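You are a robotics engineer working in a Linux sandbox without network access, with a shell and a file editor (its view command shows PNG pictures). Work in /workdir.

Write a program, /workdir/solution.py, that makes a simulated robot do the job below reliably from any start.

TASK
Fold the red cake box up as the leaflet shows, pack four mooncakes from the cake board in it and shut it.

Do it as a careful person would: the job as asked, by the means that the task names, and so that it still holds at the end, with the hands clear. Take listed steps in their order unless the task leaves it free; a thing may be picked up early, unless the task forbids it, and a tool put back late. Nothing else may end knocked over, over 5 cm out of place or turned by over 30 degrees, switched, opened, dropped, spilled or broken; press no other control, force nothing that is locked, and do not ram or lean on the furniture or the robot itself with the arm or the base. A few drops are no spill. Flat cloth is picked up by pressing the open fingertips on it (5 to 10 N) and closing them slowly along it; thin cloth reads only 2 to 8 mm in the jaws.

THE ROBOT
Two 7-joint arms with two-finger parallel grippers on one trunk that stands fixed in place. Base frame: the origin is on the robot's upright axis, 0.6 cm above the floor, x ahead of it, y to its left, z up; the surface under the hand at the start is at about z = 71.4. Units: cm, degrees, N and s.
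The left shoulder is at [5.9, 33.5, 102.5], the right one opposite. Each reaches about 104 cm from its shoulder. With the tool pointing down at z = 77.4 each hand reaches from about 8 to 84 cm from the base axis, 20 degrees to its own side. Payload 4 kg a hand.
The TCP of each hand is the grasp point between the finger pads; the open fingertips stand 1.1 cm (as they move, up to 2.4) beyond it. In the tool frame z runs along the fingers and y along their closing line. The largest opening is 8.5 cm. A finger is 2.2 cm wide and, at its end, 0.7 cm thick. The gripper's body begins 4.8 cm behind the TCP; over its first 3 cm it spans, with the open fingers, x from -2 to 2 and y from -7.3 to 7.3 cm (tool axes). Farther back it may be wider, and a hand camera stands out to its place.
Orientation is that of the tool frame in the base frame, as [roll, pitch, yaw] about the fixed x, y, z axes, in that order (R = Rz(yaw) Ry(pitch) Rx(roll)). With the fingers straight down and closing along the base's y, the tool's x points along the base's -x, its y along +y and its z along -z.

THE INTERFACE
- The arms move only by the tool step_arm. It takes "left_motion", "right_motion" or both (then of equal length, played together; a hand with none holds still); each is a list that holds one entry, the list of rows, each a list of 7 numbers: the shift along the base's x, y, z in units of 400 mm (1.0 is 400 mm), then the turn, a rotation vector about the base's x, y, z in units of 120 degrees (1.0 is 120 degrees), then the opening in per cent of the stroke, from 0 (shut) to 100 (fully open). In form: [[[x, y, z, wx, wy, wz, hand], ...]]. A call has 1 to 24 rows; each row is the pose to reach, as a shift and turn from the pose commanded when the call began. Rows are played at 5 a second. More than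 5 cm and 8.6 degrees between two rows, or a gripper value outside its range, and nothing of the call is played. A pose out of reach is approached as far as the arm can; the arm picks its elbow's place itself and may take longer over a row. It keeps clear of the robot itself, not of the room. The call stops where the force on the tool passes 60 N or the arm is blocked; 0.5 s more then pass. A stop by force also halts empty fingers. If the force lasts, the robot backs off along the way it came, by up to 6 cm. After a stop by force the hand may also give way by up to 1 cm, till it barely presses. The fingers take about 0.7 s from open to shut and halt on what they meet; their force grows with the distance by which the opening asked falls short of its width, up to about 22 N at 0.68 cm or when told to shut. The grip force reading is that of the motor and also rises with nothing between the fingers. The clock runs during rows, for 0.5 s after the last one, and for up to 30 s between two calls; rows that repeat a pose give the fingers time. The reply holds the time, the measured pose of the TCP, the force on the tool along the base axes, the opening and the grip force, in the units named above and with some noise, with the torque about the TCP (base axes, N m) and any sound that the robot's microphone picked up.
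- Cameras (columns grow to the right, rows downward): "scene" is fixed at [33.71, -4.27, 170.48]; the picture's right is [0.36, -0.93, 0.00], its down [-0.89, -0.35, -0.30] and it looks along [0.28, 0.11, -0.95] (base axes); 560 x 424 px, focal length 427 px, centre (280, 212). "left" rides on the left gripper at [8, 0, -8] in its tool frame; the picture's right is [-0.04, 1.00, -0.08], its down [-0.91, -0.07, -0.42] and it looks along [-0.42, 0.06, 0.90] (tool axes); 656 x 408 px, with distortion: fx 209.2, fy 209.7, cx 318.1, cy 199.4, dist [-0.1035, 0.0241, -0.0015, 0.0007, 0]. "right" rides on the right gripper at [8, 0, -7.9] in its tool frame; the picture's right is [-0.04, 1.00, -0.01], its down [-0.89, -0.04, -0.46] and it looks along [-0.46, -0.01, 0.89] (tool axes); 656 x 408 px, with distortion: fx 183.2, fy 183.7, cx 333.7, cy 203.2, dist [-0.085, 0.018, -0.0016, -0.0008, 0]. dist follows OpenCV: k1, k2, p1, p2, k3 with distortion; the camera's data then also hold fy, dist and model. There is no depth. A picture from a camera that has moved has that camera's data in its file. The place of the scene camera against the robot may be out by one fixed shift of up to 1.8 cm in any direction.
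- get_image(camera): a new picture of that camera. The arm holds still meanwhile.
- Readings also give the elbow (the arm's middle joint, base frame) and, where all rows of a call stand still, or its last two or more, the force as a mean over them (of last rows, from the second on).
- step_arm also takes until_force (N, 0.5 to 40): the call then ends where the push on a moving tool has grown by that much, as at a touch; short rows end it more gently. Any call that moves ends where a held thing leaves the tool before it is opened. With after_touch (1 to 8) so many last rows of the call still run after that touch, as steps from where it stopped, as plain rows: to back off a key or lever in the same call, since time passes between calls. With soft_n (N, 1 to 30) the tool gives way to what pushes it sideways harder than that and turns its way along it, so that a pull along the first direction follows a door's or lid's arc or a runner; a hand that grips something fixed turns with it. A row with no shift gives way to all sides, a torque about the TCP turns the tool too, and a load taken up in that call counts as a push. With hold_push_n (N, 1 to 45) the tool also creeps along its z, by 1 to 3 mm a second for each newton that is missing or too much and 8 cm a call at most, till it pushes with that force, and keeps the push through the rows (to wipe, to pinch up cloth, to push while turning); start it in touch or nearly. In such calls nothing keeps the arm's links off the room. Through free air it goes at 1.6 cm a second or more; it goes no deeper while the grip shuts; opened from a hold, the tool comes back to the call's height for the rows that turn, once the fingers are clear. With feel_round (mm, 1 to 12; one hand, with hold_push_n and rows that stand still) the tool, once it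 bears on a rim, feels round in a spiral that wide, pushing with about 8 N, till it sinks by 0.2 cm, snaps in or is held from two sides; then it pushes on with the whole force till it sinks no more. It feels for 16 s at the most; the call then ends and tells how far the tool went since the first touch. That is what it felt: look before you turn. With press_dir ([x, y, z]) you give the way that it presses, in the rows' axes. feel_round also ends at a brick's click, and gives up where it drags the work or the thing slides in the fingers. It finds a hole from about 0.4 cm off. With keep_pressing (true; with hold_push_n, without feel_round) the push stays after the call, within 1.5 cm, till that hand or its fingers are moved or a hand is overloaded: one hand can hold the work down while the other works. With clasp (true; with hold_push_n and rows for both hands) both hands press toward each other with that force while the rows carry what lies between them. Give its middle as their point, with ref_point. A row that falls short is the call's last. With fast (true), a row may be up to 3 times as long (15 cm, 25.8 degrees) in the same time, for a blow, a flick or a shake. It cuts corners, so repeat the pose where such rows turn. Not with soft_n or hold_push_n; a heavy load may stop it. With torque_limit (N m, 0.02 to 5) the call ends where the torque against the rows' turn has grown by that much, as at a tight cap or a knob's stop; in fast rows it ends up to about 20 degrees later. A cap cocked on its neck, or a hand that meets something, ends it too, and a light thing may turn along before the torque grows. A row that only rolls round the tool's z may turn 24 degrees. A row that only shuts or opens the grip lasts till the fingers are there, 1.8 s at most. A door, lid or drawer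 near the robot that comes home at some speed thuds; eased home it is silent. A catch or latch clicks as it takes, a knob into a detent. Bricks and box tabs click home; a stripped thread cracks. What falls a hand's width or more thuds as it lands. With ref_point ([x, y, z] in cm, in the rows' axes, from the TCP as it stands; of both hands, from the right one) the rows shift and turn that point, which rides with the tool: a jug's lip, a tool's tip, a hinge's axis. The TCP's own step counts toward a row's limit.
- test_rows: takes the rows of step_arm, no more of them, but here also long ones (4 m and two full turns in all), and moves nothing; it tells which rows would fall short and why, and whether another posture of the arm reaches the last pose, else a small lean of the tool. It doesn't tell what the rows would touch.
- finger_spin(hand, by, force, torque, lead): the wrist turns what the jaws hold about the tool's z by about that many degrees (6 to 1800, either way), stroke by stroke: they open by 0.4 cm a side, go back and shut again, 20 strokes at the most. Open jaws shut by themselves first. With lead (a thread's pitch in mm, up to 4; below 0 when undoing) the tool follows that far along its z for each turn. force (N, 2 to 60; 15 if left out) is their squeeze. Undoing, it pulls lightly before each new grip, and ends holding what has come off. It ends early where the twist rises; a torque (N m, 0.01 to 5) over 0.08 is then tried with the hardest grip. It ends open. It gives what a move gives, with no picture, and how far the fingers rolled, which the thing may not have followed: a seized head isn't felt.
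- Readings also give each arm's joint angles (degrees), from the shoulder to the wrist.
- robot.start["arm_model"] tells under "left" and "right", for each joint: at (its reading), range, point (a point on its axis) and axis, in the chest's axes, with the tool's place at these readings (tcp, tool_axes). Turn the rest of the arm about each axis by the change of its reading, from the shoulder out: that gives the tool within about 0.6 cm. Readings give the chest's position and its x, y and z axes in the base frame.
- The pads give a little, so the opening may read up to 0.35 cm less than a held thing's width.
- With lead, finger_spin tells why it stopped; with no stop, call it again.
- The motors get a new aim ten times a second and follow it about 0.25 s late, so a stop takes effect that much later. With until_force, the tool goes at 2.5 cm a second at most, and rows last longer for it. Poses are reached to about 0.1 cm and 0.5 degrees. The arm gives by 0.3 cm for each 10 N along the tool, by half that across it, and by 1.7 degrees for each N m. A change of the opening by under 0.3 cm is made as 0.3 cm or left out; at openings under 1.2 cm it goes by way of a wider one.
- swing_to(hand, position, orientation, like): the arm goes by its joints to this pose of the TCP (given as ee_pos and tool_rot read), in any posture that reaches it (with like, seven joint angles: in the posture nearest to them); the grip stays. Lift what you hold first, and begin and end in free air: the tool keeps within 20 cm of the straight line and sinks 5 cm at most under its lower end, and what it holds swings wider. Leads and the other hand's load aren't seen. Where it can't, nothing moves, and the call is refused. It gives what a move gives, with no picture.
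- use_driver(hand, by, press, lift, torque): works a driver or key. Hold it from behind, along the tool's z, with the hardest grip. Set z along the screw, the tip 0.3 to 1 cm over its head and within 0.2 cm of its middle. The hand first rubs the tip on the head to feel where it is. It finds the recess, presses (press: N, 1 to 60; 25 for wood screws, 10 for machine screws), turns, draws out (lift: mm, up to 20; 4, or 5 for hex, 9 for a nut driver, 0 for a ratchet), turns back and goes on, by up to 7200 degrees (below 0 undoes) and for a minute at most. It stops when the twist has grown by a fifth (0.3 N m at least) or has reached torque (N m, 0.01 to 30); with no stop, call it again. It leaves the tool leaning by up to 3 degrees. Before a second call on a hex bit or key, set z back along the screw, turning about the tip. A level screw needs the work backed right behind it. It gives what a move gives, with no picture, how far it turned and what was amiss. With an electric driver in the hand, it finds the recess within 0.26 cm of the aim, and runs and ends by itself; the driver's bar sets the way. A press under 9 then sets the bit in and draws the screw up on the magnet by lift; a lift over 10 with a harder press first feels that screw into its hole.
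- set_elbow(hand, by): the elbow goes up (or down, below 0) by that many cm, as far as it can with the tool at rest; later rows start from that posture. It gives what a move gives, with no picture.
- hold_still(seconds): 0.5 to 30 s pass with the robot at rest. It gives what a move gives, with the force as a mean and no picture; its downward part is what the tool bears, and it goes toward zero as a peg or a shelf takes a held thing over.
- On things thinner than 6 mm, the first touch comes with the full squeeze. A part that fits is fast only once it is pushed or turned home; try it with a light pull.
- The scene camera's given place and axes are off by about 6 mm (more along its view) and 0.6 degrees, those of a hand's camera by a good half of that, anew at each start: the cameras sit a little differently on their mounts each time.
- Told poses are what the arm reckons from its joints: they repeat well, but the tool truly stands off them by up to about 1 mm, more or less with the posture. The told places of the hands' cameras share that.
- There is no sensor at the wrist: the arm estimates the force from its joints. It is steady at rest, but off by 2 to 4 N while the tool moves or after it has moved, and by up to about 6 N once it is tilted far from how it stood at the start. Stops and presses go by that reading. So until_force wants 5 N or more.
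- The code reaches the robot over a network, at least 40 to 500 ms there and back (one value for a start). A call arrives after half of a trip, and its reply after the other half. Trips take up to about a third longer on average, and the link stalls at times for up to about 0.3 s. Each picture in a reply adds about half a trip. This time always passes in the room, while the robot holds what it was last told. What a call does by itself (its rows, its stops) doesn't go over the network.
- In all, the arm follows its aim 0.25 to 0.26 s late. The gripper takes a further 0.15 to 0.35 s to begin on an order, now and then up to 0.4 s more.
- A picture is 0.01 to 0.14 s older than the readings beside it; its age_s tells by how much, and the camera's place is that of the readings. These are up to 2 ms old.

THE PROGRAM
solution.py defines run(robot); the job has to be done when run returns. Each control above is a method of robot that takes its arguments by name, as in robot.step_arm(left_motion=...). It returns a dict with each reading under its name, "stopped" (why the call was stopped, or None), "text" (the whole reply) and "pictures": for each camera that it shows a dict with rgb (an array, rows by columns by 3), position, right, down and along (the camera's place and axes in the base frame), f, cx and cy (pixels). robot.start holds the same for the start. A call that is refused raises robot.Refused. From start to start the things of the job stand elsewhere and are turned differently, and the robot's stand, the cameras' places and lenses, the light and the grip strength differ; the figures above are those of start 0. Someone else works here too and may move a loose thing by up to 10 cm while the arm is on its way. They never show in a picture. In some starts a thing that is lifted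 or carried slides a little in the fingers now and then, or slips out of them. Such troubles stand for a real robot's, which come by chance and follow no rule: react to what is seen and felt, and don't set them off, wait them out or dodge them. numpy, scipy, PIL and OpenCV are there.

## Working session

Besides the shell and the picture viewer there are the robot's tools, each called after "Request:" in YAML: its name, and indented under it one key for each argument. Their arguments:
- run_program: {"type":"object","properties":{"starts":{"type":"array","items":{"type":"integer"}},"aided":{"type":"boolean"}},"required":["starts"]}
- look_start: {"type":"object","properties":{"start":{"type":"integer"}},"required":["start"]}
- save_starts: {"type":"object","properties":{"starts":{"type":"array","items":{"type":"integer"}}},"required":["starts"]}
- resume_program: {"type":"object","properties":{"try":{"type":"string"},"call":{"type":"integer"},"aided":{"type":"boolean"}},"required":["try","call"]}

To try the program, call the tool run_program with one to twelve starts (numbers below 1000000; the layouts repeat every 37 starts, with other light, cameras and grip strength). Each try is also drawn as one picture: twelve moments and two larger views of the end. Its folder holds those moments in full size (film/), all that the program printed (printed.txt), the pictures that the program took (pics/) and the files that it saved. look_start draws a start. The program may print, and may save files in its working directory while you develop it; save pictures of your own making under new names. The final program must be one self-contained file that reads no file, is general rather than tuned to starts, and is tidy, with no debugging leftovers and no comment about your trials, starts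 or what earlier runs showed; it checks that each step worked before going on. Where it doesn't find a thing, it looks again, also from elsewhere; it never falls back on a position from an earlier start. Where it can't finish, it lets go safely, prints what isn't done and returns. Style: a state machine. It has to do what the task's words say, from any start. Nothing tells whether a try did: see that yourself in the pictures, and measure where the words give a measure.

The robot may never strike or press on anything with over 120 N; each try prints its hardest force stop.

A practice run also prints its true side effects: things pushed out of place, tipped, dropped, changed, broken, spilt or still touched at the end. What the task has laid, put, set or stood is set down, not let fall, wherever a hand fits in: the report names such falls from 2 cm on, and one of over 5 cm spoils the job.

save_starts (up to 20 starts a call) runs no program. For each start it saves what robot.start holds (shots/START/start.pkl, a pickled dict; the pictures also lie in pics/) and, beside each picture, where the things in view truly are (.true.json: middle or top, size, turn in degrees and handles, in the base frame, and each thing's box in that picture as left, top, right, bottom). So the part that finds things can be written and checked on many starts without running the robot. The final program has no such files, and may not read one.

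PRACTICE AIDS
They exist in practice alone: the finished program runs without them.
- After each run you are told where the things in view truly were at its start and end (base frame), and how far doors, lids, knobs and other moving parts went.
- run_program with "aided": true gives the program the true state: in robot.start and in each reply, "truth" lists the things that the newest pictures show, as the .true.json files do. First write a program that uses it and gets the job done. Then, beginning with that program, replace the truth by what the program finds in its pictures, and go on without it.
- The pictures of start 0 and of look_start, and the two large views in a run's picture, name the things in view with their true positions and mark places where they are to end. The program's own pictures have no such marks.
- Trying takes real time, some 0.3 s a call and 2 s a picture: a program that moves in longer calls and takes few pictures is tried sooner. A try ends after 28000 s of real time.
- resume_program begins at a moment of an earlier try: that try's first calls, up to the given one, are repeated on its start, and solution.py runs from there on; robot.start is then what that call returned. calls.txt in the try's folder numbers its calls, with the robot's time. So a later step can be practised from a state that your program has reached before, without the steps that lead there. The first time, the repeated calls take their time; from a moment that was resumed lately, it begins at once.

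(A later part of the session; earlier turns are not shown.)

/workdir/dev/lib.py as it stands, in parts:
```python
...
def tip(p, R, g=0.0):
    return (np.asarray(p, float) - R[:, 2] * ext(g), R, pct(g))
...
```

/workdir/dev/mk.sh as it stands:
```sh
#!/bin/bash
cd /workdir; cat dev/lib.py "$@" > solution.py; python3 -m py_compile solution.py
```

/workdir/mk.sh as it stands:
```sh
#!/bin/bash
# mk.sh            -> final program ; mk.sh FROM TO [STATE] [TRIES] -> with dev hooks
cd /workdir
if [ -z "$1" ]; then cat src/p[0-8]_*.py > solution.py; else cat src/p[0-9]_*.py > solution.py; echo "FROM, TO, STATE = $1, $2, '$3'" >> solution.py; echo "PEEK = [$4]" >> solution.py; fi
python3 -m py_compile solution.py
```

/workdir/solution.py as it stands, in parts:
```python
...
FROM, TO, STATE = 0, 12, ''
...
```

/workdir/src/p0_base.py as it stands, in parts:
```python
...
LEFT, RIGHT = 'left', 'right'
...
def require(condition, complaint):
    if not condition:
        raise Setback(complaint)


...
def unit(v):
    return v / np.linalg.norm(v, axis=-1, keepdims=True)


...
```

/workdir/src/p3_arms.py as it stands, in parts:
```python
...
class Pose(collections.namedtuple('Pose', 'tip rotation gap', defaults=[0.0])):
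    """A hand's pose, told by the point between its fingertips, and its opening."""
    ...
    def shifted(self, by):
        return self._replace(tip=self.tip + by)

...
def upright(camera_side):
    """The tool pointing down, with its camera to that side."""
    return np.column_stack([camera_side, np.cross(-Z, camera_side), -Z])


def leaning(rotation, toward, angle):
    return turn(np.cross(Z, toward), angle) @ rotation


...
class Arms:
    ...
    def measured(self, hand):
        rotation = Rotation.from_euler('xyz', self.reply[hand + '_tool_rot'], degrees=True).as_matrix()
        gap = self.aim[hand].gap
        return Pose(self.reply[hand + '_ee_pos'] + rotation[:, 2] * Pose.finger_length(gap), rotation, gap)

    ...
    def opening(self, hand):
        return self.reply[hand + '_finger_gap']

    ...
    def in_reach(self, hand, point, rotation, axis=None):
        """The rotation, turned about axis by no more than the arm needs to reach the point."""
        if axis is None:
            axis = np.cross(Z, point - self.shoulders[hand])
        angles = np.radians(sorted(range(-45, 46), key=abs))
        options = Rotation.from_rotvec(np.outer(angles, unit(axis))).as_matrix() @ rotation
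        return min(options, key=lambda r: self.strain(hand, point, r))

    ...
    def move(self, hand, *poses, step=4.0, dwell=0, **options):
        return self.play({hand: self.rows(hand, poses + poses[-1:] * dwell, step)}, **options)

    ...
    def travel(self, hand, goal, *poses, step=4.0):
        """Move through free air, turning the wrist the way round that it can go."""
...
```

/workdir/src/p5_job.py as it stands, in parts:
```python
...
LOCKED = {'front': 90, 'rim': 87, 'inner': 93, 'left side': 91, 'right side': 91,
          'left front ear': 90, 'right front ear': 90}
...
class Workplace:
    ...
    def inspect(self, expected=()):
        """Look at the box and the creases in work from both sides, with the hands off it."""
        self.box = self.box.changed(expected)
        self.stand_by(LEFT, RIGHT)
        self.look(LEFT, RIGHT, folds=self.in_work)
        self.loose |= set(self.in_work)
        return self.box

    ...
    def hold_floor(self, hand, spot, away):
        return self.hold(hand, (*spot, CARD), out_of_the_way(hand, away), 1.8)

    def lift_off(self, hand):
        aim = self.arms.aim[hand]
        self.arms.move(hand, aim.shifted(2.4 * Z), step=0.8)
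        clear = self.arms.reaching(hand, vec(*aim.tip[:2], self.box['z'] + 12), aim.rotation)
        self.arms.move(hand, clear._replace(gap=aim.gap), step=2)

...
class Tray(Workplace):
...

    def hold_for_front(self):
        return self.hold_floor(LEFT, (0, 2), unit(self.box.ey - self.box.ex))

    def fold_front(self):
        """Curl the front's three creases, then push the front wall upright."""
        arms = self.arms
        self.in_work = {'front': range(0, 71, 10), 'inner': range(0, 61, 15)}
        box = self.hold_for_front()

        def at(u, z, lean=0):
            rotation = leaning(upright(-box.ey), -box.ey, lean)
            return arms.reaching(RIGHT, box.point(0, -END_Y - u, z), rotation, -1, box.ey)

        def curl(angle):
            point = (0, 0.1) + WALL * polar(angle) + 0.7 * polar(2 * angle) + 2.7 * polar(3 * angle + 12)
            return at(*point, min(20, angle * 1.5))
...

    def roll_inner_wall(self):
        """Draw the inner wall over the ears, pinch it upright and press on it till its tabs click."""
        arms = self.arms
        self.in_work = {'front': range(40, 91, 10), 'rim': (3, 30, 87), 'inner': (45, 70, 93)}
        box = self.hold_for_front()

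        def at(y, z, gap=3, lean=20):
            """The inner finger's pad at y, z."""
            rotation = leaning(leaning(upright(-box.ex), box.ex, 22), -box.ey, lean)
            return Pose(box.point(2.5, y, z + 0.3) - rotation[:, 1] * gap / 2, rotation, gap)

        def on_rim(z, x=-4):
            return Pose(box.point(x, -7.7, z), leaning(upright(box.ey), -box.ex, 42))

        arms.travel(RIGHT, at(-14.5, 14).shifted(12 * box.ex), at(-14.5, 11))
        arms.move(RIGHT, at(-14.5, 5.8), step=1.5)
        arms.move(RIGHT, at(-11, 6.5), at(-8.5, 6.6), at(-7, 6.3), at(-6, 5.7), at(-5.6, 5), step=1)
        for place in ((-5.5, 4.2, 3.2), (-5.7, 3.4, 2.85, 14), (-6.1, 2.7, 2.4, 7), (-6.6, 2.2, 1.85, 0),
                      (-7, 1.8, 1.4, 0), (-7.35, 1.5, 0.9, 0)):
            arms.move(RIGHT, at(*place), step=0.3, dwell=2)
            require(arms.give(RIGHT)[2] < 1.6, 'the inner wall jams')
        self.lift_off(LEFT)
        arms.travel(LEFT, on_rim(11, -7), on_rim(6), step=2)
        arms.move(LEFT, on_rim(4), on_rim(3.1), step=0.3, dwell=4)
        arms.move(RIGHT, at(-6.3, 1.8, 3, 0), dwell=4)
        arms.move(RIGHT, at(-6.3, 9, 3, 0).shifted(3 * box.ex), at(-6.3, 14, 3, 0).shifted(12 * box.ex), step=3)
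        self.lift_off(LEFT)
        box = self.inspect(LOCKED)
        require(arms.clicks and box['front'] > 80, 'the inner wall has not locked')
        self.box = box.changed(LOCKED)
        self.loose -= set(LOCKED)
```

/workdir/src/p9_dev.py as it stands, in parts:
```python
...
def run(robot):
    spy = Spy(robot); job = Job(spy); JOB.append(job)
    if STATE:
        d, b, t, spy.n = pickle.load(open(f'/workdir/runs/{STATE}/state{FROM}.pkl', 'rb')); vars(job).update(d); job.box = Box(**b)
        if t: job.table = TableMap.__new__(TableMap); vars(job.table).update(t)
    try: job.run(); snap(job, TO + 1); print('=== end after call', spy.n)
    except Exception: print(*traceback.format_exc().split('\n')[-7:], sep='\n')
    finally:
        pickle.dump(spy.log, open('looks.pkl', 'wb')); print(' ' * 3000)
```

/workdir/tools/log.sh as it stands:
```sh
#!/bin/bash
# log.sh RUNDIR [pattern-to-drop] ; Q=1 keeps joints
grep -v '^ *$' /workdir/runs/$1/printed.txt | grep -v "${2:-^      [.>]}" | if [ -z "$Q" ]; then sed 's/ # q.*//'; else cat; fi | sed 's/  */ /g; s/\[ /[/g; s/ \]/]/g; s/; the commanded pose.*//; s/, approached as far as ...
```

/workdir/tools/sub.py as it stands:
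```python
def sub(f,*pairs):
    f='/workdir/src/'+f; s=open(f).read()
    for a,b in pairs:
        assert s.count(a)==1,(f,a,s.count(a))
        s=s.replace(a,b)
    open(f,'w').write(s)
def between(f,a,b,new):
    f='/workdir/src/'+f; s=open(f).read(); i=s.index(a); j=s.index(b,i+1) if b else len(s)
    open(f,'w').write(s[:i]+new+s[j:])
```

Request:
run_program:
  starts: [2,26,6,21,25,31]
  aided: true

```text
start 2: the program ran to its end; ended at 458 s after 254 calls; force stops 0; side effects: none; picture: runs/056_start2/film.png
truly, at the start (base frame, cm): red cake box middle [50.6, 17.8, 72.5], turned -81.0 degrees; mooncake middle [62.1, -9.0, 74.9], turned -99.0 degrees; red cake box inside top [50.7, 17.9, 72.6], turned -81.0 degrees; mooncake middle [54.9, -10.9, 74.9], turned -44.0 degrees; mooncake middle [66.7, -15.9, 74.9], turned -87.0 degrees; mooncake middle [60.3, -18.2, 74.9], turned -10.0 degrees; red cake box left side middle [49.0, 27.5, 72.5], turned to 0.0 degrees (shut 90.0, open 0.0); red cake box back wall middle [60.7, 19.5, 72.5], turned to -0.0 degrees (shut 90.0, open 0.0); red cake box front wall middle [40.4, 16.2, 72.5], turned to -0.0 degrees (shut 90.0, open 0.0); red cake box left back ear middle [59.1, 29.2, 72.5], turned to 0.0 degrees (shut 90.0, open 0.0); red cake box right side middle [52.1, 8.2, 72.5], turned to 0.0 degrees (shut 90.0, open 0.0); red cake box left front ear middle [38.6, 25.8, 72.5], turned to -0.0 degrees (shut 90.0, open 0.0); red cake box wall top middle [37.9, 15.8, 72.5], turned to -0.0 degrees (shut 90.0, open 0.0); red cake box inner wall middle [35.5, 15.4, 72.5], turned to 0.0 degrees (shut 90.0, open 0.0); cake board middle [60.1, -13.5, 72.9], turned -56.0 degrees; red cake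 box right back ear middle [62.3, 9.8, 72.5], turned to 0.0 degrees (shut 90.0, open 0.0)
truly, at the end (base frame, cm): red cake box middle [51.1, 17.7, 72.5], turned -81.0 degrees; mooncake middle [62.1, -9.0, 74.9], turned -99.0 degrees; red cake box inside top [51.3, 17.8, 72.6], turned -81.0 degrees; mooncake middle [54.9, -10.9, 74.9], turned -44.0 degrees; mooncake middle [66.7, -15.9, 74.9], turned -87.0 degrees; mooncake middle [60.3, -18.2, 74.9], turned -10.0 degrees; red cake box right side middle [52.3, 10.2, 74.7], turned to 89.2 degrees (shut 90.0, open 0.0); red cake box left side middle [50.0, 25.4, 74.7], turned to 87.8 degrees (shut 90.0, open 0.0); red cake box right front ear middle [44.1, 11.6, 74.7], turned to 89.3 degrees (shut 90.0, open 0.0); red cake box left back ear middle [58.0, 24.2, 74.7], turned to 91.0 degrees (shut 90.0, open 0.0); cake board middle [60.1, -13.5, 72.9], turned -56.0 degrees; red cake box inner wall middle [42.4, 16.4, 77.8], turned to 33.5 degrees (shut 90.0, open 0.0); red cake box left front ear middle [42.6, 21.5, 74.7], turned to 89.5 degrees (shut 90.0, open 0.0); red cake box right back ear middle [59.6, 13.8, 74.7], turned to 90.6 degrees (shut 90.0, open 0.0); red cake box wall top middle [40.6, 16.1, 76.2], turned to 56.7 degrees (shut 90.0, open 0.0); red cake box front wall middle [41.8, 16.3, 74.2], turned to 52.2 degrees (shut 90.0, open 0.0)
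truly, parts that move: red cake box left side turns from 90 (shut) to 0 (open) degrees: 0 at the start, 0 to 153.4 on the way, 87.8 at the end; red cake box back wall turns from 90 (shut) to 0 (open) degrees: -0 at the start, -0.1 to -0 on the way, -0.1 at the end; red cake box front wall turns from 90 (shut) to 0 (open) degrees: -0 at the start, -0 to 90.9 on the way, 52.2 at the end; red cake box left back ear turns from 90 (shut) to 0 (open) degrees: 0 at the start, -54.6 to 160 on the way, 91 at the end; red cake box right side turns from 90 (shut) to 0 (open) degrees: 0 at the start, 0 to 155.6 on the way, 89.2 at the end; red cake box left front ear turns from 90 (shut) to 0 (open) degrees: -0 at the start, -54.7 to 161.1 on the way, 89.5 at the end; red cake box wall top turns from 90 (shut) to 0 (open) degrees: -0 at the start, -0 to 97.4 on the way, 56.7 at the end; red cake box inner wall turns from 90 (shut) to 0 (open) degrees: 0 at the start, 0 to 59.6 on the way, 33.5 at the end

start 26: the program ran to its end; ended at 492 s after 237 calls; force stops 1, the hardest at 61 N; side effects: cake box front is still touched; cake box roll is still touched; cake box inner is still touched; picture: runs/056_start26/film.png
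truly, at the start (base frame, cm): red cake box middle [47.6, 15.5, 72.0], turned -32.0 degrees; mooncake middle [50.6, -15.5, 74.2], turned -136.0 degrees; red cake box inside top [47.7, 15.7, 72.1], turned -32.0 degrees; mooncake middle [62.2, -19.9, 74.2], turned -159.0 degrees; mooncake middle [57.2, -13.8, 74.2], turned 144.0 degrees; mooncake middle [54.3, -22.0, 74.2], turned -3.0 degrees; cake board middle [56.0, -18.7, 72.4], turned 113.0 degrees; red cake box back wall middle [53.1, 24.2, 72.0], turned to -0.0 degrees (shut 90.0, open 0.0); red cake box left back ear middle [44.8, 29.4, 72.0], turned to 0.0 degrees (shut 90.0, open 0.0); red cake box left side middle [39.3, 20.8, 72.0], turned to 0.0 degrees (shut 90.0, open 0.0); red cake box right back ear middle [61.4, 18.9, 72.0], turned to 0.0 degrees (shut 90.0, open 0.0); red cake box lid middle [58.4, 32.5, 72.0], turned to 0.0 degrees (shut 90.0, open 0.0); red cake box right side middle [55.9, 10.2, 72.0], turned to 0.0 degrees (shut 90.0, open 0.0); red cake box left lid wing middle [51.1, 37.5, 72.0], turned to 0.0 degrees (shut 90.0, open 0.0); red cake box right front ear middle [50.2, 1.4, 72.0], turned to -0.0 degrees (shut 90.0, open 0.0); red cake box right lid wing middle [66.0, 28.0, 72.0], turned to 0.0 degrees (shut 90.0, open 0.0)
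truly, at the end (base frame, cm): red cake box middle [45.3, 10.9, 72.0], turned -102.0 degrees; mooncake middle [50.6, -15.5, 74.2], turned -136.0 degrees; red cake box inside top [45.5, 10.9, 72.2], turned -102.0 degrees; mooncake middle [62.2, -19.9, 74.2], turned -159.0 degrees; mooncake middle [57.2, -13.8, 74.2], turned 144.0 degrees; mooncake middle [54.3, -22.0, 74.2], turned -3.0 degrees; red cake box wall top middle [37.6, 12.5, 76.6], turned to 37.5 degrees (shut 90.0, open 0.0); red cake box inner wall middle [38.2, 12.4, 74.8], turned to 129.4 degrees (shut 90.0, open 0.0); red cake box front wall middle [37.3, 12.6, 74.2], turned to 90.7 degrees (shut 90.0, open 0.0); red cake box right side middle [43.7, 3.4, 74.2], turned to 90.5 degrees (shut 90.0, open 0.0); red cake box left side middle [46.8, 18.4, 74.2], turned to 90.5 degrees (shut 90.0, open 0.0); red cake box right back ear middle [51.9, 4.3, 74.1], turned to 91.0 degrees (shut 90.0, open 0.0); red cake box left back ear middle [53.9, 14.4, 74.1], turned to 92.6 degrees (shut 90.0, open 0.0); red cake box back wall middle [55.4, 8.8, 72.0], turned to -0.1 degrees (shut 90.0, open 0.0); red cake box lid middle [65.0, 6.9, 72.0], turned to 0.0 degrees (shut 90.0, open 0.0); red cake box right lid wing middle [63.5, -1.9, 72.0], turned to 0.4 degrees (shut 90.0, open 0.0)
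truly, parts that move: red cake box back wall turns from 90 (shut) to 0 (open) degrees: -0 at the start, -0.9 to -0 on the way, -0.1 at the end; red cake box left back ear turns from 90 (shut) to 0 (open) degrees: 0 at the start, -64.5 to 162.3 on the way, 92.6 at the end; red cake box left side turns from 90 (shut) to 0 (open) degrees: 0 at the start, 0 to 156.3 on the way, 90.5 at the end; red cake box right back ear turns from 90 (shut) to 0 (open) degrees: 0 at the start, -55.1 to 157.5 on the way, 91 at the end; red cake box lid turns from 90 (shut) to 0 (open) degrees: 0 at the start, -0.2 to 0 on the way, 0 at the end; red cake box right side turns from 90 (shut) to 0 (open) degrees: 0 at the start, 0 to 153.5 on the way, 90.5 at the end; red cake box left lid wing turns from 90 (shut) to 0 (open) degrees: 0 at the start, 0 to 0 on the way, 0 at the end; red cake box right front ear turns from 90 (shut) to 0 (open) degrees: -0 at the start, -55.2 to 159.4 on the way, 90.1 at the end

start 6: the program ran to its end; ended at 484 s after 236 calls; force stops 0; side effects: none; picture: runs/056_start6/film.png
truly, at the start (base frame, cm): red cake box middle [41.6, 7.5, 73.0], turned -85.0 degrees; mooncake middle [47.8, -14.3, 75.3], turned -154.0 degrees; red cake box inside top [41.7, 7.5, 73.2], turned -85.0 degrees; mooncake middle [45.4, -22.1, 75.3], turned 77.0 degrees; mooncake middle [54.1, -25.5, 75.3], turned -159.0 degrees; mooncake middle [56.1, -18.9, 75.3], turned -130.0 degrees; red cake box back wall middle [51.9, 8.4, 73.0], turned to -0.0 degrees (shut 90.0, open 0.0); red cake box left back ear middle [51.0, 18.1, 73.0], turned to 0.0 degrees (shut 90.0, open 0.0); red cake box lid middle [61.6, 9.2, 73.0], turned to 0.0 degrees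 (shut 90.0, open 0.0); red cake box left lid wing middle [61.2, 18.0, 73.0], turned to 0.0 degrees (shut 90.0, open 0.0); red cake box left side middle [40.8, 17.3, 73.0], turned to 0.0 degrees (shut 90.0, open 0.0); cake board middle [51.4, -20.3, 73.5], turned -97.0 degrees; red cake box right back ear middle [52.6, -1.4, 73.0], turned to 0.0 degrees (shut 90.0, open 0.0); red cake box right lid wing middle [62.7, 0.4, 73.0], turned to 0.0 degrees (shut 90.0, open 0.0); red cake box right side middle [42.4, -2.3, 73.0], turned to 0.0 degrees (shut 90.0, open 0.0); red cake box lid flap middle [70.9, 10.0, 73.0], turned to 0.0 degrees (shut 90.0, open 0.0)
truly, at the end (base frame, cm): red cake box middle [48.9, 9.9, 73.0], turned -90.0 degrees; mooncake middle [47.8, -14.3, 75.3], turned -154.0 degrees; red cake box inside top [49.1, 9.9, 73.2], turned -90.0 degrees; mooncake middle [45.4, -22.1, 75.3], turned 77.0 degrees; mooncake middle [54.1, -25.5, 75.3], turned -159.0 degrees; mooncake middle [56.1, -18.9, 75.3], turned -130.0 degrees; red cake box right side middle [48.9, 2.3, 75.2], turned to 90.9 degrees (shut 90.0, open 0.0); red cake box left side middle [48.8, 17.6, 75.2], turned to 90.9 degrees (shut 90.0, open 0.0); cake board middle [51.4, -20.3, 73.5], turned -97.0 degrees; red cake box right back ear middle [56.6, 4.8, 75.1], turned to 92.5 degrees (shut 90.0, open 0.0); red cake box left back ear middle [56.6, 15.2, 75.1], turned to 92.1 degrees (shut 90.0, open 0.0); red cake box wall top middle [41.0, 9.9, 77.3], turned to 88.6 degrees (shut 90.0, open 0.0); red cake box front wall middle [40.7, 9.9, 75.2], turned to 89.3 degrees (shut 90.0, open 0.0); red cake box back wall middle [59.2, 10.0, 73.0], turned to -0.1 degrees (shut 90.0, open 0.0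); red cake box left lid wing middle [69.2, 18.9, 73.0], turned to 0.0 degrees (shut 90.0, open 0.0); red cake box right lid wing middle [69.4, 1.2, 73.0], turned to 0.0 degrees (shut 90.0, open 0.0)
truly, parts that move: red cake box back wall turns from 90 (shut) to 0 (open) degrees: -0 at the start, -0.1 to -0 on the way, -0.1 at the end; red cake box left back ear turns from 90 (shut) to 0 (open) degrees: 0 at the start, -65.1 to 161 on the way, 92.1 at the end; red cake box lid turns from 90 (shut) to 0 (open) degrees: 0 at the start, 0 to 0 on the way, -0 at the end; red cake box left lid wing turns from 90 (shut) to 0 (open) degrees: 0 at the start, 0 to 0 on the way, 0 at the end; red cake box left side turns from 90 (shut) to 0 (open) degrees: 0 at the start, 0 to 156.5 on the way, 90.9 at the end; red cake box right back ear turns from 90 (shut) to 0 (open) degrees: 0 at the start, -67.5 to 161.3 on the way, 92.5 at the end; red cake box right lid wing turns from 90 (shut) to 0 (open) degrees: 0 at the start, 0 to 0 on the way, 0 at the end; red cake box right side turns from 90 (shut) to 0 (open) degrees: 0 at the start, 0 to 157.3 on the way, 90.9 at the end

start 21: the program ran to its end; ended at 526 s after 240 calls; force stops 0; side effects: none; picture: runs/056_start21/film.png
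truly, at the start (base frame, cm): red cake box middle [53.5, 0.3, 71.7], turned -69.0 degrees; mooncake middle [49.8, -31.0, 74.1], turned 31.0 degrees; red cake box inside top [53.7, 0.4, 71.8], turned -69.0 degrees; mooncake middle [47.7, -20.6, 74.1], turned 11.0 degrees; mooncake middle [59.9, -28.0, 74.1], turned -124.0 degrees; mooncake middle [57.5, -21.7, 74.1], turned -175.0 degrees; red cake box left front ear middle [40.2, 5.7, 71.7], turned to -0.0 degrees (shut 90.0, open 0.0); red cake box left side middle [50.0, 9.5, 71.7], turned to 0.0 degrees (shut 90.0, open 0.0); red cake box front wall middle [43.9, -3.4, 71.7], turned to -0.0 degrees (shut 90.0, open 0.0); red cake box wall top middle [41.6, -4.3, 71.7], turned to -0.0 degrees (shut 90.0, open 0.0); red cake box inner wall middle [39.3, -5.2, 71.7], turned to 0.0 degrees (shut 90.0, open 0.0); cake board middle [54.2, -24.3, 72.1], turned -88.0 degrees; red cake box left back ear middle [59.5, 13.2, 71.7], turned to 0.0 degrees (shut 90.0, open 0.0); red cake box back wall middle [63.1, 4.1, 71.7], turned to -0.0 degrees (shut 90.0, open 0.0); red cake box right front ear middle [47.2, -12.6, 71.7], turned to -0.0 degrees (shut 90.0, open 0.0); red cake box right side middle [57.0, -8.8, 71.7], turned to 0.0 degrees (shut 90.0, open 0.0)
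truly, at the end (base frame, cm): red cake box middle [51.7, 6.7, 71.7], turned -89.0 degrees; mooncake middle [49.8, -31.0, 74.1], turned 31.0 degrees; red cake box inside top [51.9, 6.7, 71.8], turned -89.0 degrees; mooncake middle [47.7, -20.6, 74.1], turned 11.0 degrees; mooncake middle [59.9, -28.0, 74.1], turned -124.0 degrees; mooncake middle [57.5, -21.7, 74.1], turned -175.0 degrees; red cake box left side middle [51.6, 14.3, 73.8], turned to 90.6 degrees (shut 90.0, open 0.0); red cake box right side middle [51.8, -0.9, 73.8], turned to 90.7 degrees (shut 90.0, open 0.0); cake board middle [54.2, -24.3, 72.1], turned -88.0 degrees; red cake box left back ear middle [59.4, 12.0, 73.8], turned to 91.7 degrees (shut 90.0, open 0.0); red cake box right back ear middle [59.5, 1.6, 73.8], turned to 91.8 degrees (shut 90.0, open 0.0); red cake box wall top middle [43.8, 6.6, 76.0], turned to 89.0 degrees (shut 90.0, open 0.0); red cake box inner wall middle [44.2, 6.6, 73.9], turned to 90.0 degrees (shut 90.0, open 0.0); red cake box front wall middle [43.5, 6.6, 73.8], turned to 89.3 degrees (shut 90.0, open 0.0); red cake box back wall middle [62.0, 6.8, 71.7], turned to -0.2 degrees (shut 90.0, open 0.0); red cake box left lid wing middle [72.0, 15.8, 71.7], turned to 0.0 degrees (shut 90.0, open 0.0)
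truly, parts that move: red cake box left front ear turns from 90 (shut) to 0 (open) degrees: -0 at the start, -52.8 to 159.1 on the way, 89.6 at the end; red cake box left side turns from 90 (shut) to 0 (open) degrees: 0 at the start, 0 to 152.9 on the way, 90.6 at the end; red cake box front wall turns from 90 (shut) to 0 (open) degrees: -0 at the start, -0.1 to 90.7 on the way, 89.3 at the end; red cake box wall top turns from 90 (shut) to 0 (open) degrees: -0 at the start, -0 to 90.5 on the way, 89 at the end; red cake box inner wall turns from 90 (shut) to 0 (open) degrees: 0 at the start, 0 to 138.7 on the way, 90 at the end; red cake box left back ear turns from 90 (shut) to 0 (open) degrees: 0 at the start, -52.8 to 159.9 on the way, 91.7 at the end; red cake box back wall turns from 90 (shut) to 0 (open) degrees: -0 at the start, -0.4 to 0.1 on the way, -0.2 at the end; red cake box right front ear turns from 90 (shut) to 0 (open) degrees: -0 at the start, -53 to 157.9 on the way, 89.6 at the end

start 25: the program ran to its end; ended at 430 s after 236 calls; force stops 0; side effects: none; picture: runs/056_start25/film.png
truly, at the start (base frame, cm): red cake box middle [51.5, 2.8, 73.0], turned -93.0 degrees; mooncake middle [48.3, -29.9, 75.3], turned 56.0 degrees; red cake box inside top [51.6, 2.8, 73.2], turned -93.0 degrees; mooncake middle [58.2, -24.0, 75.3], turned -143.0 degrees; mooncake middle [53.5, -19.5, 75.3], turned 38.0 degrees; mooncake middle [58.4, -32.4, 75.3], turned -10.0 degrees; red cake box front wall middle [41.1, 3.4, 73.0], turned to -0.0 degrees (shut 90.0, open 0.0); red cake box left front ear middle [41.5, 13.2, 73.0], turned to -0.0 degrees (shut 90.0, open 0.0); red cake box wall top middle [38.7, 3.5, 73.0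], turned to 0.0 degrees (shut 90.0, open 0.0); red cake box left side middle [52.0, 12.6, 73.0], turned to 0.0 degrees (shut 90.0, open 0.0); red cake box inner wall middle [36.2, 3.7, 73.0], turned to 0.0 degrees (shut 90.0, open 0.0); red cake box right front ear middle [40.4, -6.4, 73.0], turned to -0.0 degrees (shut 90.0, open 0.0); red cake box right side middle [50.9, -7.0, 73.0], turned to 0.0 degrees (shut 90.0, open 0.0); red cake box back wall middle [61.8, 2.2, 73.0], turned to -0.0 degrees (shut 90.0, open 0.0); red cake box left back ear middle [62.3, 12.0, 73.0], turned to 0.0 degrees (shut 90.0, open 0.0); cake board middle [55.5, -25.5, 73.5], turned 78.0 degrees
truly, at the end (base frame, cm): red cake box middle [53.9, 5.8, 73.0], turned -90.0 degrees; mooncake middle [48.3, -29.9, 75.3], turned 56.0 degrees; red cake box inside top [54.1, 5.8, 73.2], turned -90.0 degrees; mooncake middle [58.2, -24.0, 75.3], turned -143.0 degrees; mooncake middle [53.5, -19.5, 75.3], turned 38.0 degrees; mooncake middle [58.4, -32.4, 75.3], turned -10.0 degrees; red cake box right side middle [54.0, -1.8, 75.2], turned to 90.4 degrees (shut 90.0, open 0.0); red cake box left side middle [53.8, 13.4, 75.2], turned to 90.4 degrees (shut 90.0, open 0.0); cake board middle [55.5, -25.5, 73.5], turned 78.0 degrees; red cake box right front ear middle [46.1, 0.8, 75.1], turned to 89.6 degrees (shut 90.0, open 0.0); red cake box left front ear middle [46.0, 10.7, 75.1], turned to 89.6 degrees (shut 90.0, open 0.0); red cake box right back ear middle [61.7, 0.7, 75.2], turned to 91.0 degrees (shut 90.0, open 0.0); red cake box left back ear middle [61.7, 11.1, 75.1], turned to 90.2 degrees (shut 90.0, open 0.0); red cake box wall top middle [46.1, 5.7, 77.3], turned to 88.2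 degrees (shut 90.0, open 0.0); red cake box front wall middle [45.7, 5.7, 75.2], turned to 89.3 degrees (shut 90.0, open 0.0); red cake box back wall middle [64.2, 5.9, 73.0], turned to -0.2 degrees (shut 90.0, open 0.0)
truly, parts that move: red cake box front wall turns from 90 (shut) to 0 (open) degrees: -0 at the start, -0.1 to 90.7 on the way, 89.3 at the end; red cake box left front ear turns from 90 (shut) to 0 (open) degrees: -0 at the start, -62.2 to 158 on the way, 89.6 at the end; red cake box wall top turns from 90 (shut) to 0 (open) degrees: 0 at the start, 0 to 89.8 on the way, 88.2 at the end; red cake box left side turns from 90 (shut) to 0 (open) degrees: 0 at the start, 0 to 155.6 on the way, 90.4 at the end; red cake box inner wall turns from 90 (shut) to 0 (open) degrees: 0 at the start, 0 to 138.4 on the way, 90.8 at the end; red cake box right front ear turns from 90 (shut) to 0 (open) degrees: -0 at the start, -59.5 to 156.6 on the way, 89.6 at the end; red cake box right side turns from 90 (shut) to 0 (open) degrees: 0 at the start, 0 to 154.8 on the way, 90.4 at the end; red cake box back wall turns from 90 (shut) to 0 (open) degrees: -0 at the start, -1 to -0 on the way, -0.2 at the end

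start 31: the program ran to its end; ended at 442 s after 234 calls; force stops 0; side effects: cake box is still touched; cake box front is still touched; cake box inner is still touched; picture: runs/056_start31/film.png
truly, at the start (base frame, cm): red cake box middle [64.0, 21.0, 72.0], turned 36.0 degrees; mooncake middle [87.4, -12.2, 74.5], turned 177.0 degrees; red cake box inside top [63.9, 21.2, 72.1], turned 36.0 degrees; mooncake middle [79.4, -4.5, 74.5], turned -68.0 degrees; mooncake middle [85.9, -6.2, 74.5], turned -21.0 degrees; mooncake middle [77.9, -15.9, 74.5], turned 171.0 degrees; red cake box left back ear middle [50.1, 23.6, 72.0], turned to 0.0 degrees (shut 90.0, open 0.0); red cake box back wall middle [57.9, 29.4, 72.0], turned to -0.0 degrees (shut 90.0, open 0.0); red cake box left lid wing middle [44.9, 32.4, 72.0], turned to 0.0 degrees (shut 90.0, open 0.0); red cake box lid middle [52.2, 37.3, 72.0], turned to 0.0 degrees (shut 90.0, open 0.0); red cake box left side middle [56.1, 15.3, 72.0], turned to 0.0 degrees (shut 90.0, open 0.0); red cake box right back ear middle [65.9, 35.1, 72.0], turned to 0.0 degrees (shut 90.0, open 0.0); red cake box right lid wing middle [59.2, 42.8, 72.0], turned to 0.0 degrees (shut 90.0, open 0.0); red cake box lid flap middle [46.7, 44.9, 72.0], turned to 0.0 degrees (shut 90.0, open 0.0); red cake box right side middle [72.0, 26.8, 72.0], turned to 0.0 degrees (shut 90.0, open 0.0); red cake box left front ear middle [62.3, 6.8, 72.0], turned to -0.0 degrees (shut 90.0, open 0.0)
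truly, at the end (base frame, cm): red cake box middle [62.4, 17.0, 72.0], turned -93.0 degrees; mooncake middle [87.4, -12.2, 74.5], turned 177.0 degrees; red cake box inside top [62.5, 17.0, 72.1], turned -93.0 degrees; mooncake middle [79.4, -4.5, 74.5], turned -68.0 degrees; mooncake middle [85.9, -6.2, 74.5], turned -21.0 degrees; mooncake middle [77.9, -15.9, 74.5], turned 171.0 degrees; red cake box wall top middle [54.5, 17.4, 76.5], turned to 41.3 degrees (shut 90.0, open 0.0); red cake box right front ear middle [54.3, 12.4, 74.3], turned to 90.0 degrees (shut 90.0, open 0.0); red cake box inner wall middle [55.3, 17.4, 74.7], turned to 123.4 degrees (shut 90.0, open 0.0); red cake box front wall middle [54.2, 17.4, 74.1], turned to 90.6 degrees (shut 90.0, open 0.0); red cake box left back ear middle [70.4, 21.9, 74.2], turned to 90.0 degrees (shut 90.0, open 0.0); red cake box left side middle [62.7, 24.7, 74.1], turned to 88.5 degrees (shut 90.0, open 0.0); red cake box back wall middle [72.7, 16.5, 72.0], turned to 0.0 degrees (shut 90.0, open 0.0); red cake box right back ear middle [69.9, 11.3, 74.2], turned to 90.8 degrees (shut 90.0, open 0.0); red cake box left front ear middle [54.8, 22.4, 74.2], turned to 90.1 degrees (shut 90.0, open 0.0); red cake box right side middle [62.0, 9.3, 74.1], turned to 86.9 degrees (shut 90.0, open 0.0)
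truly, parts that move: red cake box left back ear turns from 90 (shut) to 0 (open) degrees: 0 at the start, -58.1 to 158.7 on the way, 90 at the end; red cake box back wall turns from 90 (shut) to 0 (open) degrees: -0 at the start, -0.5 to -0 on the way, 0 at the end; red cake box left lid wing turns from 90 (shut) to 0 (open) degrees: 0 at the start, 0 to 0.2 on the way, 0.2 at the end; red cake box lid turns from 90 (shut) to 0 (open) degrees: 0 at the start, 0 to 0.1 on the way, -0 at the end; red cake box left side turns from 90 (shut) to 0 (open) degrees: 0 at the start, 0 to 154.5 on the way, 88.5 at the end; red cake box right back ear turns from 90 (shut) to 0 (open) degrees: 0 at the start, -27.9 to 158.1 on the way, 90.8 at the end; red cake box right lid wing turns from 90 (shut) to 0 (open) degrees: 0 at the start, 0 to 0 on the way, 0 at the end; red cake box lid flap turns from 90 (shut) to 0 (open) degrees: 0 at the start, 0 to 0 on the way, 0 at the end
```

```bash
cd /workdir && cat > tools/peek.sh <<'E'
#!/bin/bash
# peek.sh RUN STATE SKIP : moves with the truth after each on one line
/workdir/tools/log.sh $1 zzz | sed -n "/=== $2 /,\$p" | tail -n +${3:-1} | grep -v "left the tool$" | awk '/^ >/{printf " %s",$0;next}{printf "\n%s",$0}' | sed 's/give //; s/gap //; s/^ \.\[[0-9]*\]//; s/\b0\././g' | cut -c1-150
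E
chmod +x tools/peek.sh; for s in 2 26 31 6; do echo; echo "## $s"; tools/log.sh 056_start$s | grep -E "Setback"; tools/peek.sh 056_start$s 12 9 | head -19 | grep -v "^ l .*2\.[0-9]* \(12\|.9\|1\.\|11.9\)"; done
```

```text
## 2
Setback at "fold the other side up": the right side is not up
RuntimeError: <run_path>.Setback: the inner wall has not locked

 [216] look r [51.2 17.8 -80.5] err [.01 .1] .6 ag [.88] in=8/18 
 r [2.5 -16. 10.8] [.03 -.07 .01] 3.0 .1
 r [2.6 -16. 5.6] [.07 -.04 .01] 3.0 .0  > [-. -.1 -.6] 
 r [2.3 -7. 5.5] [-.16 . .74] 3.33 3.2  > [-. -.1 -.6] fr=91 in=39 RFE=93 ri=22
 r [2.4 -7. 4.7] [-.12 .05 .76] 3.55 4.2  > [. -. -.8] in=42 LFE=99 RFE=99 ri=46
 r [2.4 -7. 4.2] [-.12 .05 .88] 3.2 6.2  > [. -. -.8] in=40 ri=70
 r [2.4 -7.2 3.3] [-.06 .12 .42] 2.45 3.7  > [. -. -.8] LFE=93 LS=90 RFE=90 ri=92
 r [2.4 -7.4 2.8] [-.08 .16 .32] 2.0 4.2  > [. -. -.8] in=54 ri=97
 r [2.4 -7.4 2.7] [-.1 .25 .63] 1.88 13.2  > [. -. -.8] in=58 LFE=90
 r [2.4 -7.4 2.7] [-.09 .33 .92] 1.85 31.9  > [. -. -.8] 
 l [-. 2.1 2.7] [.02 .15 1.82] .0 25.9  > [. -. -.8] 
 l [. 2.1 13.8] [.04 .16 1.78] .0 25.4
 l [-4. -7.6 7.8] [. .14 1.78] .0 25.7  > [. -. -.8] 
 l [-4.1 -7.7 6.] [-.06 .02 -.02] .0 25.5  > [. -. -.8] 
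 l [-4. -7.7 4.9] [-.02 .04 1.73] .0 25.8  > [. -. -.8] in=60
 r [2.6 -7.6 2.1] [.05 .16 .04] 3.05 1.8  > [. -. -.8] in=56
 r [14.3 -7.8 14.2] [-.18 -.04 -.11] 2.95 .1
 l [-4. -7.6 5.4] [-.02 .06 -.07] .0 25.9  > [. -. -.8] fr=70 in=35 LS=88 ri=68

## 26
RuntimeError: <run_path>.Setback: stopped in row 11 (left hand): the force on the tool passed its limit at 61 N (the readings are from after the stop)

 [213] look r [45.1 10.9 -100.9] err [.05 .04] .0 ag [.91] 
 r [2.5 -16. 10.7] [. -.08 -.04] 3.0 .1
 r [2.6 -16. 5.6] [.05 -.06 .03] 3.0 .1  > [. -. .] 
 r [2.4 -7.1 5.1] [-.04 -.09 .29] 3.12 .2  > [. . -.2] fr=91 in=76 ri=13
 r [2.4 -7. 4.3] [-.08 .02 .35] 3.16 .8  > [. . -.2] in=98
 r [2.5 -7.1 3.6] [-.01 .01 .25] 2.72 .6  > [. .1 -.4] in=115 ri=10
 r [2.5 -7.2 3.1] [.01 .12 .28] 2.44 .1  > [. .1 -.4] in=127
 r [2.5 -7.3 2.9] [.01 .25 .36] 2.04 5.4  > [. .1 -.4] in=138 LFE=90 RFE=90
 r [2.5 -7.3 2.8] [-.01 .34 .66] 1.89 13.3  > [. .1 -.4] ri=13
 r [2.5 -7.4 2.7] [.01 .41 .9] 1.79 23.9  > [. .1 -.4] ri=16
 l [-. 1.9 .8] [.04 -.1 -.06] .0 19.1  > [. .1 -.4] ri=18
 l [-.1 1.9 12.] [-. -.06 .01] .0 19.5
 l [-4. -7.8 6.] [-.01 -.1 -.05] .0 19.5  > [-.1 . -.6] in=135 RS=90 ri=25
 [236] !! stopped in row 11 (left hand): the force on the tool passed its limit at 61 N (the readings are from after the stop)
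 l [-3.9 -7.5 5.6] [. . .] .88 .1  > [-. .2 -.6] in=129 ri=38
 if actions[state]() != AGAIN:
 ~~~~~~~~~~~~~~^^
 File "solution.py", line 1545, in g

## 31
RuntimeError: <run_path>.Setback: the inner wall jams

 [217] look r [62.2 17.1 -92.4] err [-.06 -.04] .3 ag [.87] 
 r [2.5 -15.9 10.8] [-.04 .05 .02] 2.99 .1
 r [2.4 -15.9 5.7] [-.07 -.02 .06] 2.99 .0  > [.1 .1 -.5] 
 r [2.4 -7. 5.2] [-.14 .04 .42] 3.17 .3  > [.1 .1 -.3] fr=91 in=71 RFE=91 ri=13
 r [2.3 -6.8 4.5] [-.17 .14 .56] 3.28 1.3  > [.1 .1 -.1] in=94
 r [2.3 -6.9 4.] [-.2 .2 .65] 3.17 1.6  > [.1 .1 -.3] in=116
 r [2.2 -6.9 3.8] [-.25 .36 .93] 2.99 7.1  > [.1 .1 -.3] in=126
 r [2.3 -7. 3.6] [-.2 .5 1.14] 2.73 12.3  > [.1 .2 -.3] ri=23
 r [2.3 -7.2 3.7] [-.13 .42 1.56] 2.0 7.9  > [.1 .2 -.3] in=124 RS=87 ri=39
 r [2.3 -7.4 3.4] [-.13 .33 1.62] 1.25 6.9  > [.1 .2 -.3] ri=41
 if actions[state]() != AGAIN:
 ~~~~~~~~~~~~~~^^
 File "solution.py", line 1545, in g
 if i in PEEK: raise RuntimeError(traceback.format_exc().split('\n')[-2]) from None
 ^^^^^^^^^^^^^^^^^^^^^^^^^^^^^^^^^^^^^^^^^^^^^^^^^^^^^^^^^^^^^^^^^^^^
RuntimeError: <run_path>.Setback: the inner wall jams

## 6

 [200] look r [48.8 10. -89.3] err [.03 -.02] .0 ag [.84 .84] 
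 r [2.5 -15.9 10.9] [.05 -.02 .08] 3.0 .2
 r [2.6 -15.8 5.6] [.1 .08 .05] 3.0 .2  > [. .1 -.4] 
 r [2.5 -7. 5.] [-.02 .05 .22] 3.04 .2  > [. .1 -.4] fr=91 in=81 ri=12
 r [2.6 -6.8 4.2] [.05 .18 .22] 3.32 .6  > [. .1 -.4] in=96 ri=10
 r [2.6 -6.9 3.6] [.06 .19 .25] 2.83 .9  > [. .1 -.4] in=113
 r [2.5 -7.1 3.1] [.02 .15 .22] 2.48 1.8  > [. .1 -.5] fr=87 in=129
 r [2.5 -7.2 2.8] [.03 .29 .31] 1.91 1.4  > [. .1 -.5] fr=91 in=140 RFE=90
 r [2.5 -7.3 2.7] [.05 .43 .64] 1.76 18.1  > [. .1 -.5] ri=16
 r [2.5 -7.5 2.6] [.02 .31 .8] 1.36 22.9  > [. .1 -.7] in=131 ri=36
 l [-.1 1.9 .9] [-.04 -.04 .04] .0 40.9  > [. .1 -.7] in=127 ri=44
 l [-.1 1.9 12.1] [-.06 .02 .05] .0 41.2
 l [-4. -7.7 5.9] [-.04 -.04 -.06] .0 40.8  > [. .1 -.5] in=122 ri=54
 l [-4.1 -7.5 4.9] [-.07 .14 1.76] .0 40.7  > [.1 .1 -.4] in=91 ri=90
 r [2.6 -7.8 2.1] [.06 .04 -.01] 3.0 .0  > [.1 .1 -.4] 
 r [14.5 -7.7 14.2] [-.03 .07 -.07] 3.0 .1
 l [-3.9 -7.7 5.4] [.07 .01 -.1] .0 41.1  > [.1 .1 -.4] 
 l [-4. -7.6 12.] [.04 .05 -.01] .0 41.0
```

```bash
cd /workdir && python3 - <<'E'
exec(open('tools/sub.py').read())
between('p5_job.py',"    def roll_inner_wall","        box = self.inspect(LOCKED)",'''    def roll_inner_wall(self):
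        """Draw the inner wall over the ears, pinch it upright and press on it till its tabs click."""
        arms = self.arms
        self.in_work = {'front': range(40, 91, 10), 'rim': (3, 30, 87), 'inner': (45, 70, 93)}
        box = self.hold_floor(LEFT, (-2, 3), unit(self.box.ey - self.box.ex))

        def astride(y, z, lean=-20, squeeze=0):
            """The inner fingertip at y, z and the outer finger against the front wall or its top."""
            point = box.point(1.8, y, z + 0.3)
            slant = leaning(leaning(upright(-box.ex), box.ex, 22), box.ey, lean)
            rotation = arms.in_reach(RIGHT, point, slant, box.ex)
            _, inward, up = rotation[:, 1] @ box.axes
            span = 3.6 if z > 4.5 else (y + 8.3) / inward if up > 0 else (y + 8.3) * inward + (z - 4.5) * up
            return Pose(point - rotation[:, 1] * span / 2, rotation, span - squeeze)

        def on_rim(z, y=-7.7, x=-4.7):
            return Pose(box.point(x, y, z), leaning(upright(box.ey), -box.ex, 42))

        arms.travel(RIGHT, astride(-14.5, 14).shifted(12 * box.ex), astride(-14.5, 11))
        arms.move(RIGHT, astride(-14.5, 6), step=1.5)
        over_the_top = ((-11, 6.8), (-8.5, 7.7), (-7, 7.9), (-5.9, 7.3), (-5.2, 6.2), (-5, 5))
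        arms.move(RIGHT, *itertools.starmap(astride, over_the_top), step=1)
        for place in ((-5.2, 3.9), (-5.7, 3, -10), (-6.3, 2.4, 0), (-6.5, 2.3, 18), (-6.6, 2.2, 36, 0.3),
                      (-7, 2, 36, 0.7), (-7.1, 1.9, 18, 0.3), (-7.35, 1.5, 0)):
            arms.move(RIGHT, astride(*place), step=0.3, dwell=2)
        require(0.6 < arms.opening(RIGHT) < 1.7, 'the inner wall jams')
        self.lift_off(LEFT)
        arms.travel(LEFT, on_rim(11, x=-7), on_rim(6), step=2)
        for _ in range(3):
            arms.move(LEFT, on_rim(arms.measured(LEFT).tip[2] - box['z'] - 1.7, -7.2), step=0.4, dwell=3)
        arms.move(RIGHT, astride(-7.35, 1.8, 0, -2), dwell=4)
        arms.move(RIGHT, *(arms.aim[RIGHT].shifted(x * box.ex + z * Z) for x, z in ((3, 7), (12, 12))), step=3)
        self.lift_off(LEFT)
''')
sub('p5_job.py',("""    def hold_for_front(self):
        return self.hold_floor(LEFT, (0, 2), unit(self.box.ey - self.box.ex))

""",""),("box = self.hold_for_front()","box = self.hold_floor(LEFT, (0, 2), unit(self.box.ey - self.box.ex))"))
sub('p9_dev.py',("print(*traceback.format_exc().split('\\n')[-7:], sep='\\n')","t = traceback.format_exc().split('\\n'); print(*t[-2 if 'Setback' in t[-2] else -7:], sep='\\n')"))
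E
grep -h "=== 12" runs/056_start{26,2,31}/printed.txt; ./mk.sh 12 12 056_start26 12
```

```text
=== 12 roll the inner wall in (after call 205)
=== 12 roll the inner wall in (after call 208)
=== 12 roll the inner wall in (after call 209)
```

Request:
resume_program:
  try: "056_start26"
  call: 205
  aided: true

```text
start 26: the program ran to its end; ended at 527 s after 54 calls; force stops 0; side effects: none; picture: runs/057_start26/film.png
truly, at the start (base frame, cm): red cake box middle [47.6, 15.5, 72.0], turned -32.0 degrees; mooncake middle [50.6, -15.5, 74.2], turned -136.0 degrees; red cake box inside top [47.7, 15.7, 72.1], turned -32.0 degrees; mooncake middle [62.2, -19.9, 74.2], turned -159.0 degrees; mooncake middle [57.2, -13.8, 74.2], turned 144.0 degrees; mooncake middle [54.3, -22.0, 74.2], turned -3.0 degrees; cake board middle [56.0, -18.7, 72.4], turned 113.0 degrees; red cake box back wall middle [53.1, 24.2, 72.0], turned to -0.0 degrees (shut 90.0, open 0.0); red cake box left back ear middle [44.8, 29.4, 72.0], turned to 0.0 degrees (shut 90.0, open 0.0); red cake box left side middle [39.3, 20.8, 72.0], turned to 0.0 degrees (shut 90.0, open 0.0); red cake box right back ear middle [61.4, 18.9, 72.0], turned to 0.0 degrees (shut 90.0, open 0.0); red cake box lid middle [58.4, 32.5, 72.0], turned to 0.0 degrees (shut 90.0, open 0.0); red cake box right side middle [55.9, 10.2, 72.0], turned to 0.0 degrees (shut 90.0, open 0.0); red cake box left lid wing middle [51.1, 37.5, 72.0], turned to 0.0 degrees (shut 90.0, open 0.0); red cake box right front ear middle [50.2, 1.4, 72.0], turned to -0.0 degrees (shut 90.0, open 0.0); red cake box right lid wing middle [66.0, 28.0, 72.0], turned to 0.0 degrees (shut 90.0, open 0.0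)
truly, at the end (base frame, cm): red cake box middle [45.1, 10.9, 72.0], turned -101.0 degrees; mooncake middle [50.6, -15.5, 74.2], turned -136.0 degrees; red cake box inside top [45.3, 10.9, 72.2], turned -101.0 degrees; mooncake middle [62.2, -19.9, 74.2], turned -159.0 degrees; mooncake middle [57.2, -13.8, 74.2], turned 144.0 degrees; mooncake middle [54.3, -22.0, 74.2], turned -3.0 degrees; red cake box right side middle [43.6, 3.4, 74.2], turned to 90.6 degrees (shut 90.0, open 0.0); red cake box left side middle [46.6, 18.4, 74.2], turned to 91.0 degrees (shut 90.0, open 0.0); red cake box right back ear middle [51.7, 4.3, 74.1], turned to 91.0 degrees (shut 90.0, open 0.0); cake board middle [56.0, -18.7, 72.4], turned 113.0 degrees; red cake box wall top middle [37.4, 12.4, 76.3], turned to 92.2 degrees (shut 90.0, open 0.0); red cake box left back ear middle [54.5, 14.4, 74.1], turned to 74.2 degrees (shut 90.0, open 0.0); red cake box inner wall middle [37.8, 12.4, 74.2], turned to 86.8 degrees (shut 90.0, open 0.0); red cake box front wall middle [37.1, 12.5, 74.2], turned to 89.3 degrees (shut 90.0, open 0.0); red cake box right lid wing middle [63.4, -1.7, 72.0], turned to 0.4 degrees (shut 90.0, open 0.0); red cake box back wall middle [55.2, 8.9, 72.0], turned to -0.0 degrees (shut 90.0, open 0.0)
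truly, parts that move: red cake box back wall turns from 90 (shut) to 0 (open) degrees: -0 at the start, -0 to 1.3 on the way, -0 at the end; red cake box left back ear turns from 90 (shut) to 0 (open) degrees: 0 at the start, -64.5 to 162.3 on the way, 74.2 at the end; red cake box left side turns from 90 (shut) to 0 (open) degrees: 0 at the start, 0 to 156.3 on the way, 91 at the end; red cake box right back ear turns from 90 (shut) to 0 (open) degrees: 0 at the start, -55.1 to 157.5 on the way, 91 at the end; red cake box lid turns from 90 (shut) to 0 (open) degrees: 0 at the start, 0 to 0 on the way, 0 at the end; red cake box right side turns from 90 (shut) to 0 (open) degrees: 0 at the start, 0 to 153.5 on the way, 90.6 at the end; red cake box left lid wing turns from 90 (shut) to 0 (open) degrees: 0 at the start, 0 to 0 on the way, 0 at the end; red cake box right front ear turns from 90 (shut) to 0 (open) degrees: -0 at the start, -55.2 to 159.4 on the way, 89.6 at the end
```

```bash
cd /workdir; tools/peek.sh 057_start26 12 9 | head -24
```

```text
 [213] look r [45.1 10.9 -100.7] err [.07 .03] .2 ag [.87] LBE=93/77 
 r [1.8 -16.2 10.7] [.04 -.03 -.01] 3.6 .1
 r [1.9 -16.2 5.7] [.08 -. .01] 3.6 .1  > [-. .1 -.2] 
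 r [1.8 -6.6 4.9] [.03 .09 .18] 3.64 1.7  > [-. .1 -.2] fr=89 in=82 ri=10
 r [1.7 -6.8 3.6] [-.07 -.04 -.05] 3.28 .2  > [-. .1 -.2] in=105
 r [1.7 -7. 3.] [-.05 .04 -.02] 2.72 .1  > [-. .1 -.2] in=123
 r [1.8 -7.2 2.8] [-.04 .1 .05] 2.04 2.7  > [-. .1 -.2] in=138 LBE=75 LFE=90
 r [1.8 -7.5 3.] [-.04 .19 -.] 2.6 6.1  > [-. .1 -.4] RFE=90 ri=13
 r [1.8 -7.7 3.3] [-.01 -.04 -.03] 2.72 9.2  > [-. -. -.2] 1 fr=91 in=132 ri=32
 r [1.8 -7.9 3.] [-.01 .15 -.03] 2.56 20.4  > [-. -. -.4] in=130 ri=37
 r [1.8 -7.9 3.] [-.03 .15 .48] 1.79 3.9  > [-. -. -.4] LBE=73 RS=90
 r [1.6 -7.7 2.3] [-.13 .1 .52] 1.33 9.7  > [-. -. -.4] in=128 ri=41
 l [-2. 3.3 2.7] [.11 .34 1.83] .0 19.6  > [-. -. -.4] ri=44
 l [-2. 3.3 13.7] [.12 .34 1.75] .0 19.3
 l [-4.6 -7.4 7.7] [.14 .34 1.72] .0 19.0  > [-. -. -.4] in=124 ri=50
 l [-4.7 -7.7 6.] [.03 -. .01] .0 19.8  > [-. -. -.4] 
 l [-4.7 -7.2 5.] [.01 . .68] .0 19.4  > [-. -. -.4] in=101 ri=80
 l [-4.7 -7.2 4.9] [-.02 .04 1.54] .0 18.9  > [. -. -.6] in=89 ri=92
 l [-4.7 -7.2 4.9] [-.01 .05 1.67] .0 18.8  > [. -. -.6] 
 r [1.7 -7.9 2.1] [-.06 -.07 .] 2.96 .0  > [. -. -.6] in=87 ri=94
 r [13.7 -7.9 14.1] [-.04 -.07 .04] 2.96 .2
 l [-4.7 -7.2 5.5] [.03 -.01 -.04] .0 19.5  > [. -. -.6] ri=92
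 l [-4.7 -7.2 12.] [-.01 .03 -.02] .0 19.2
```

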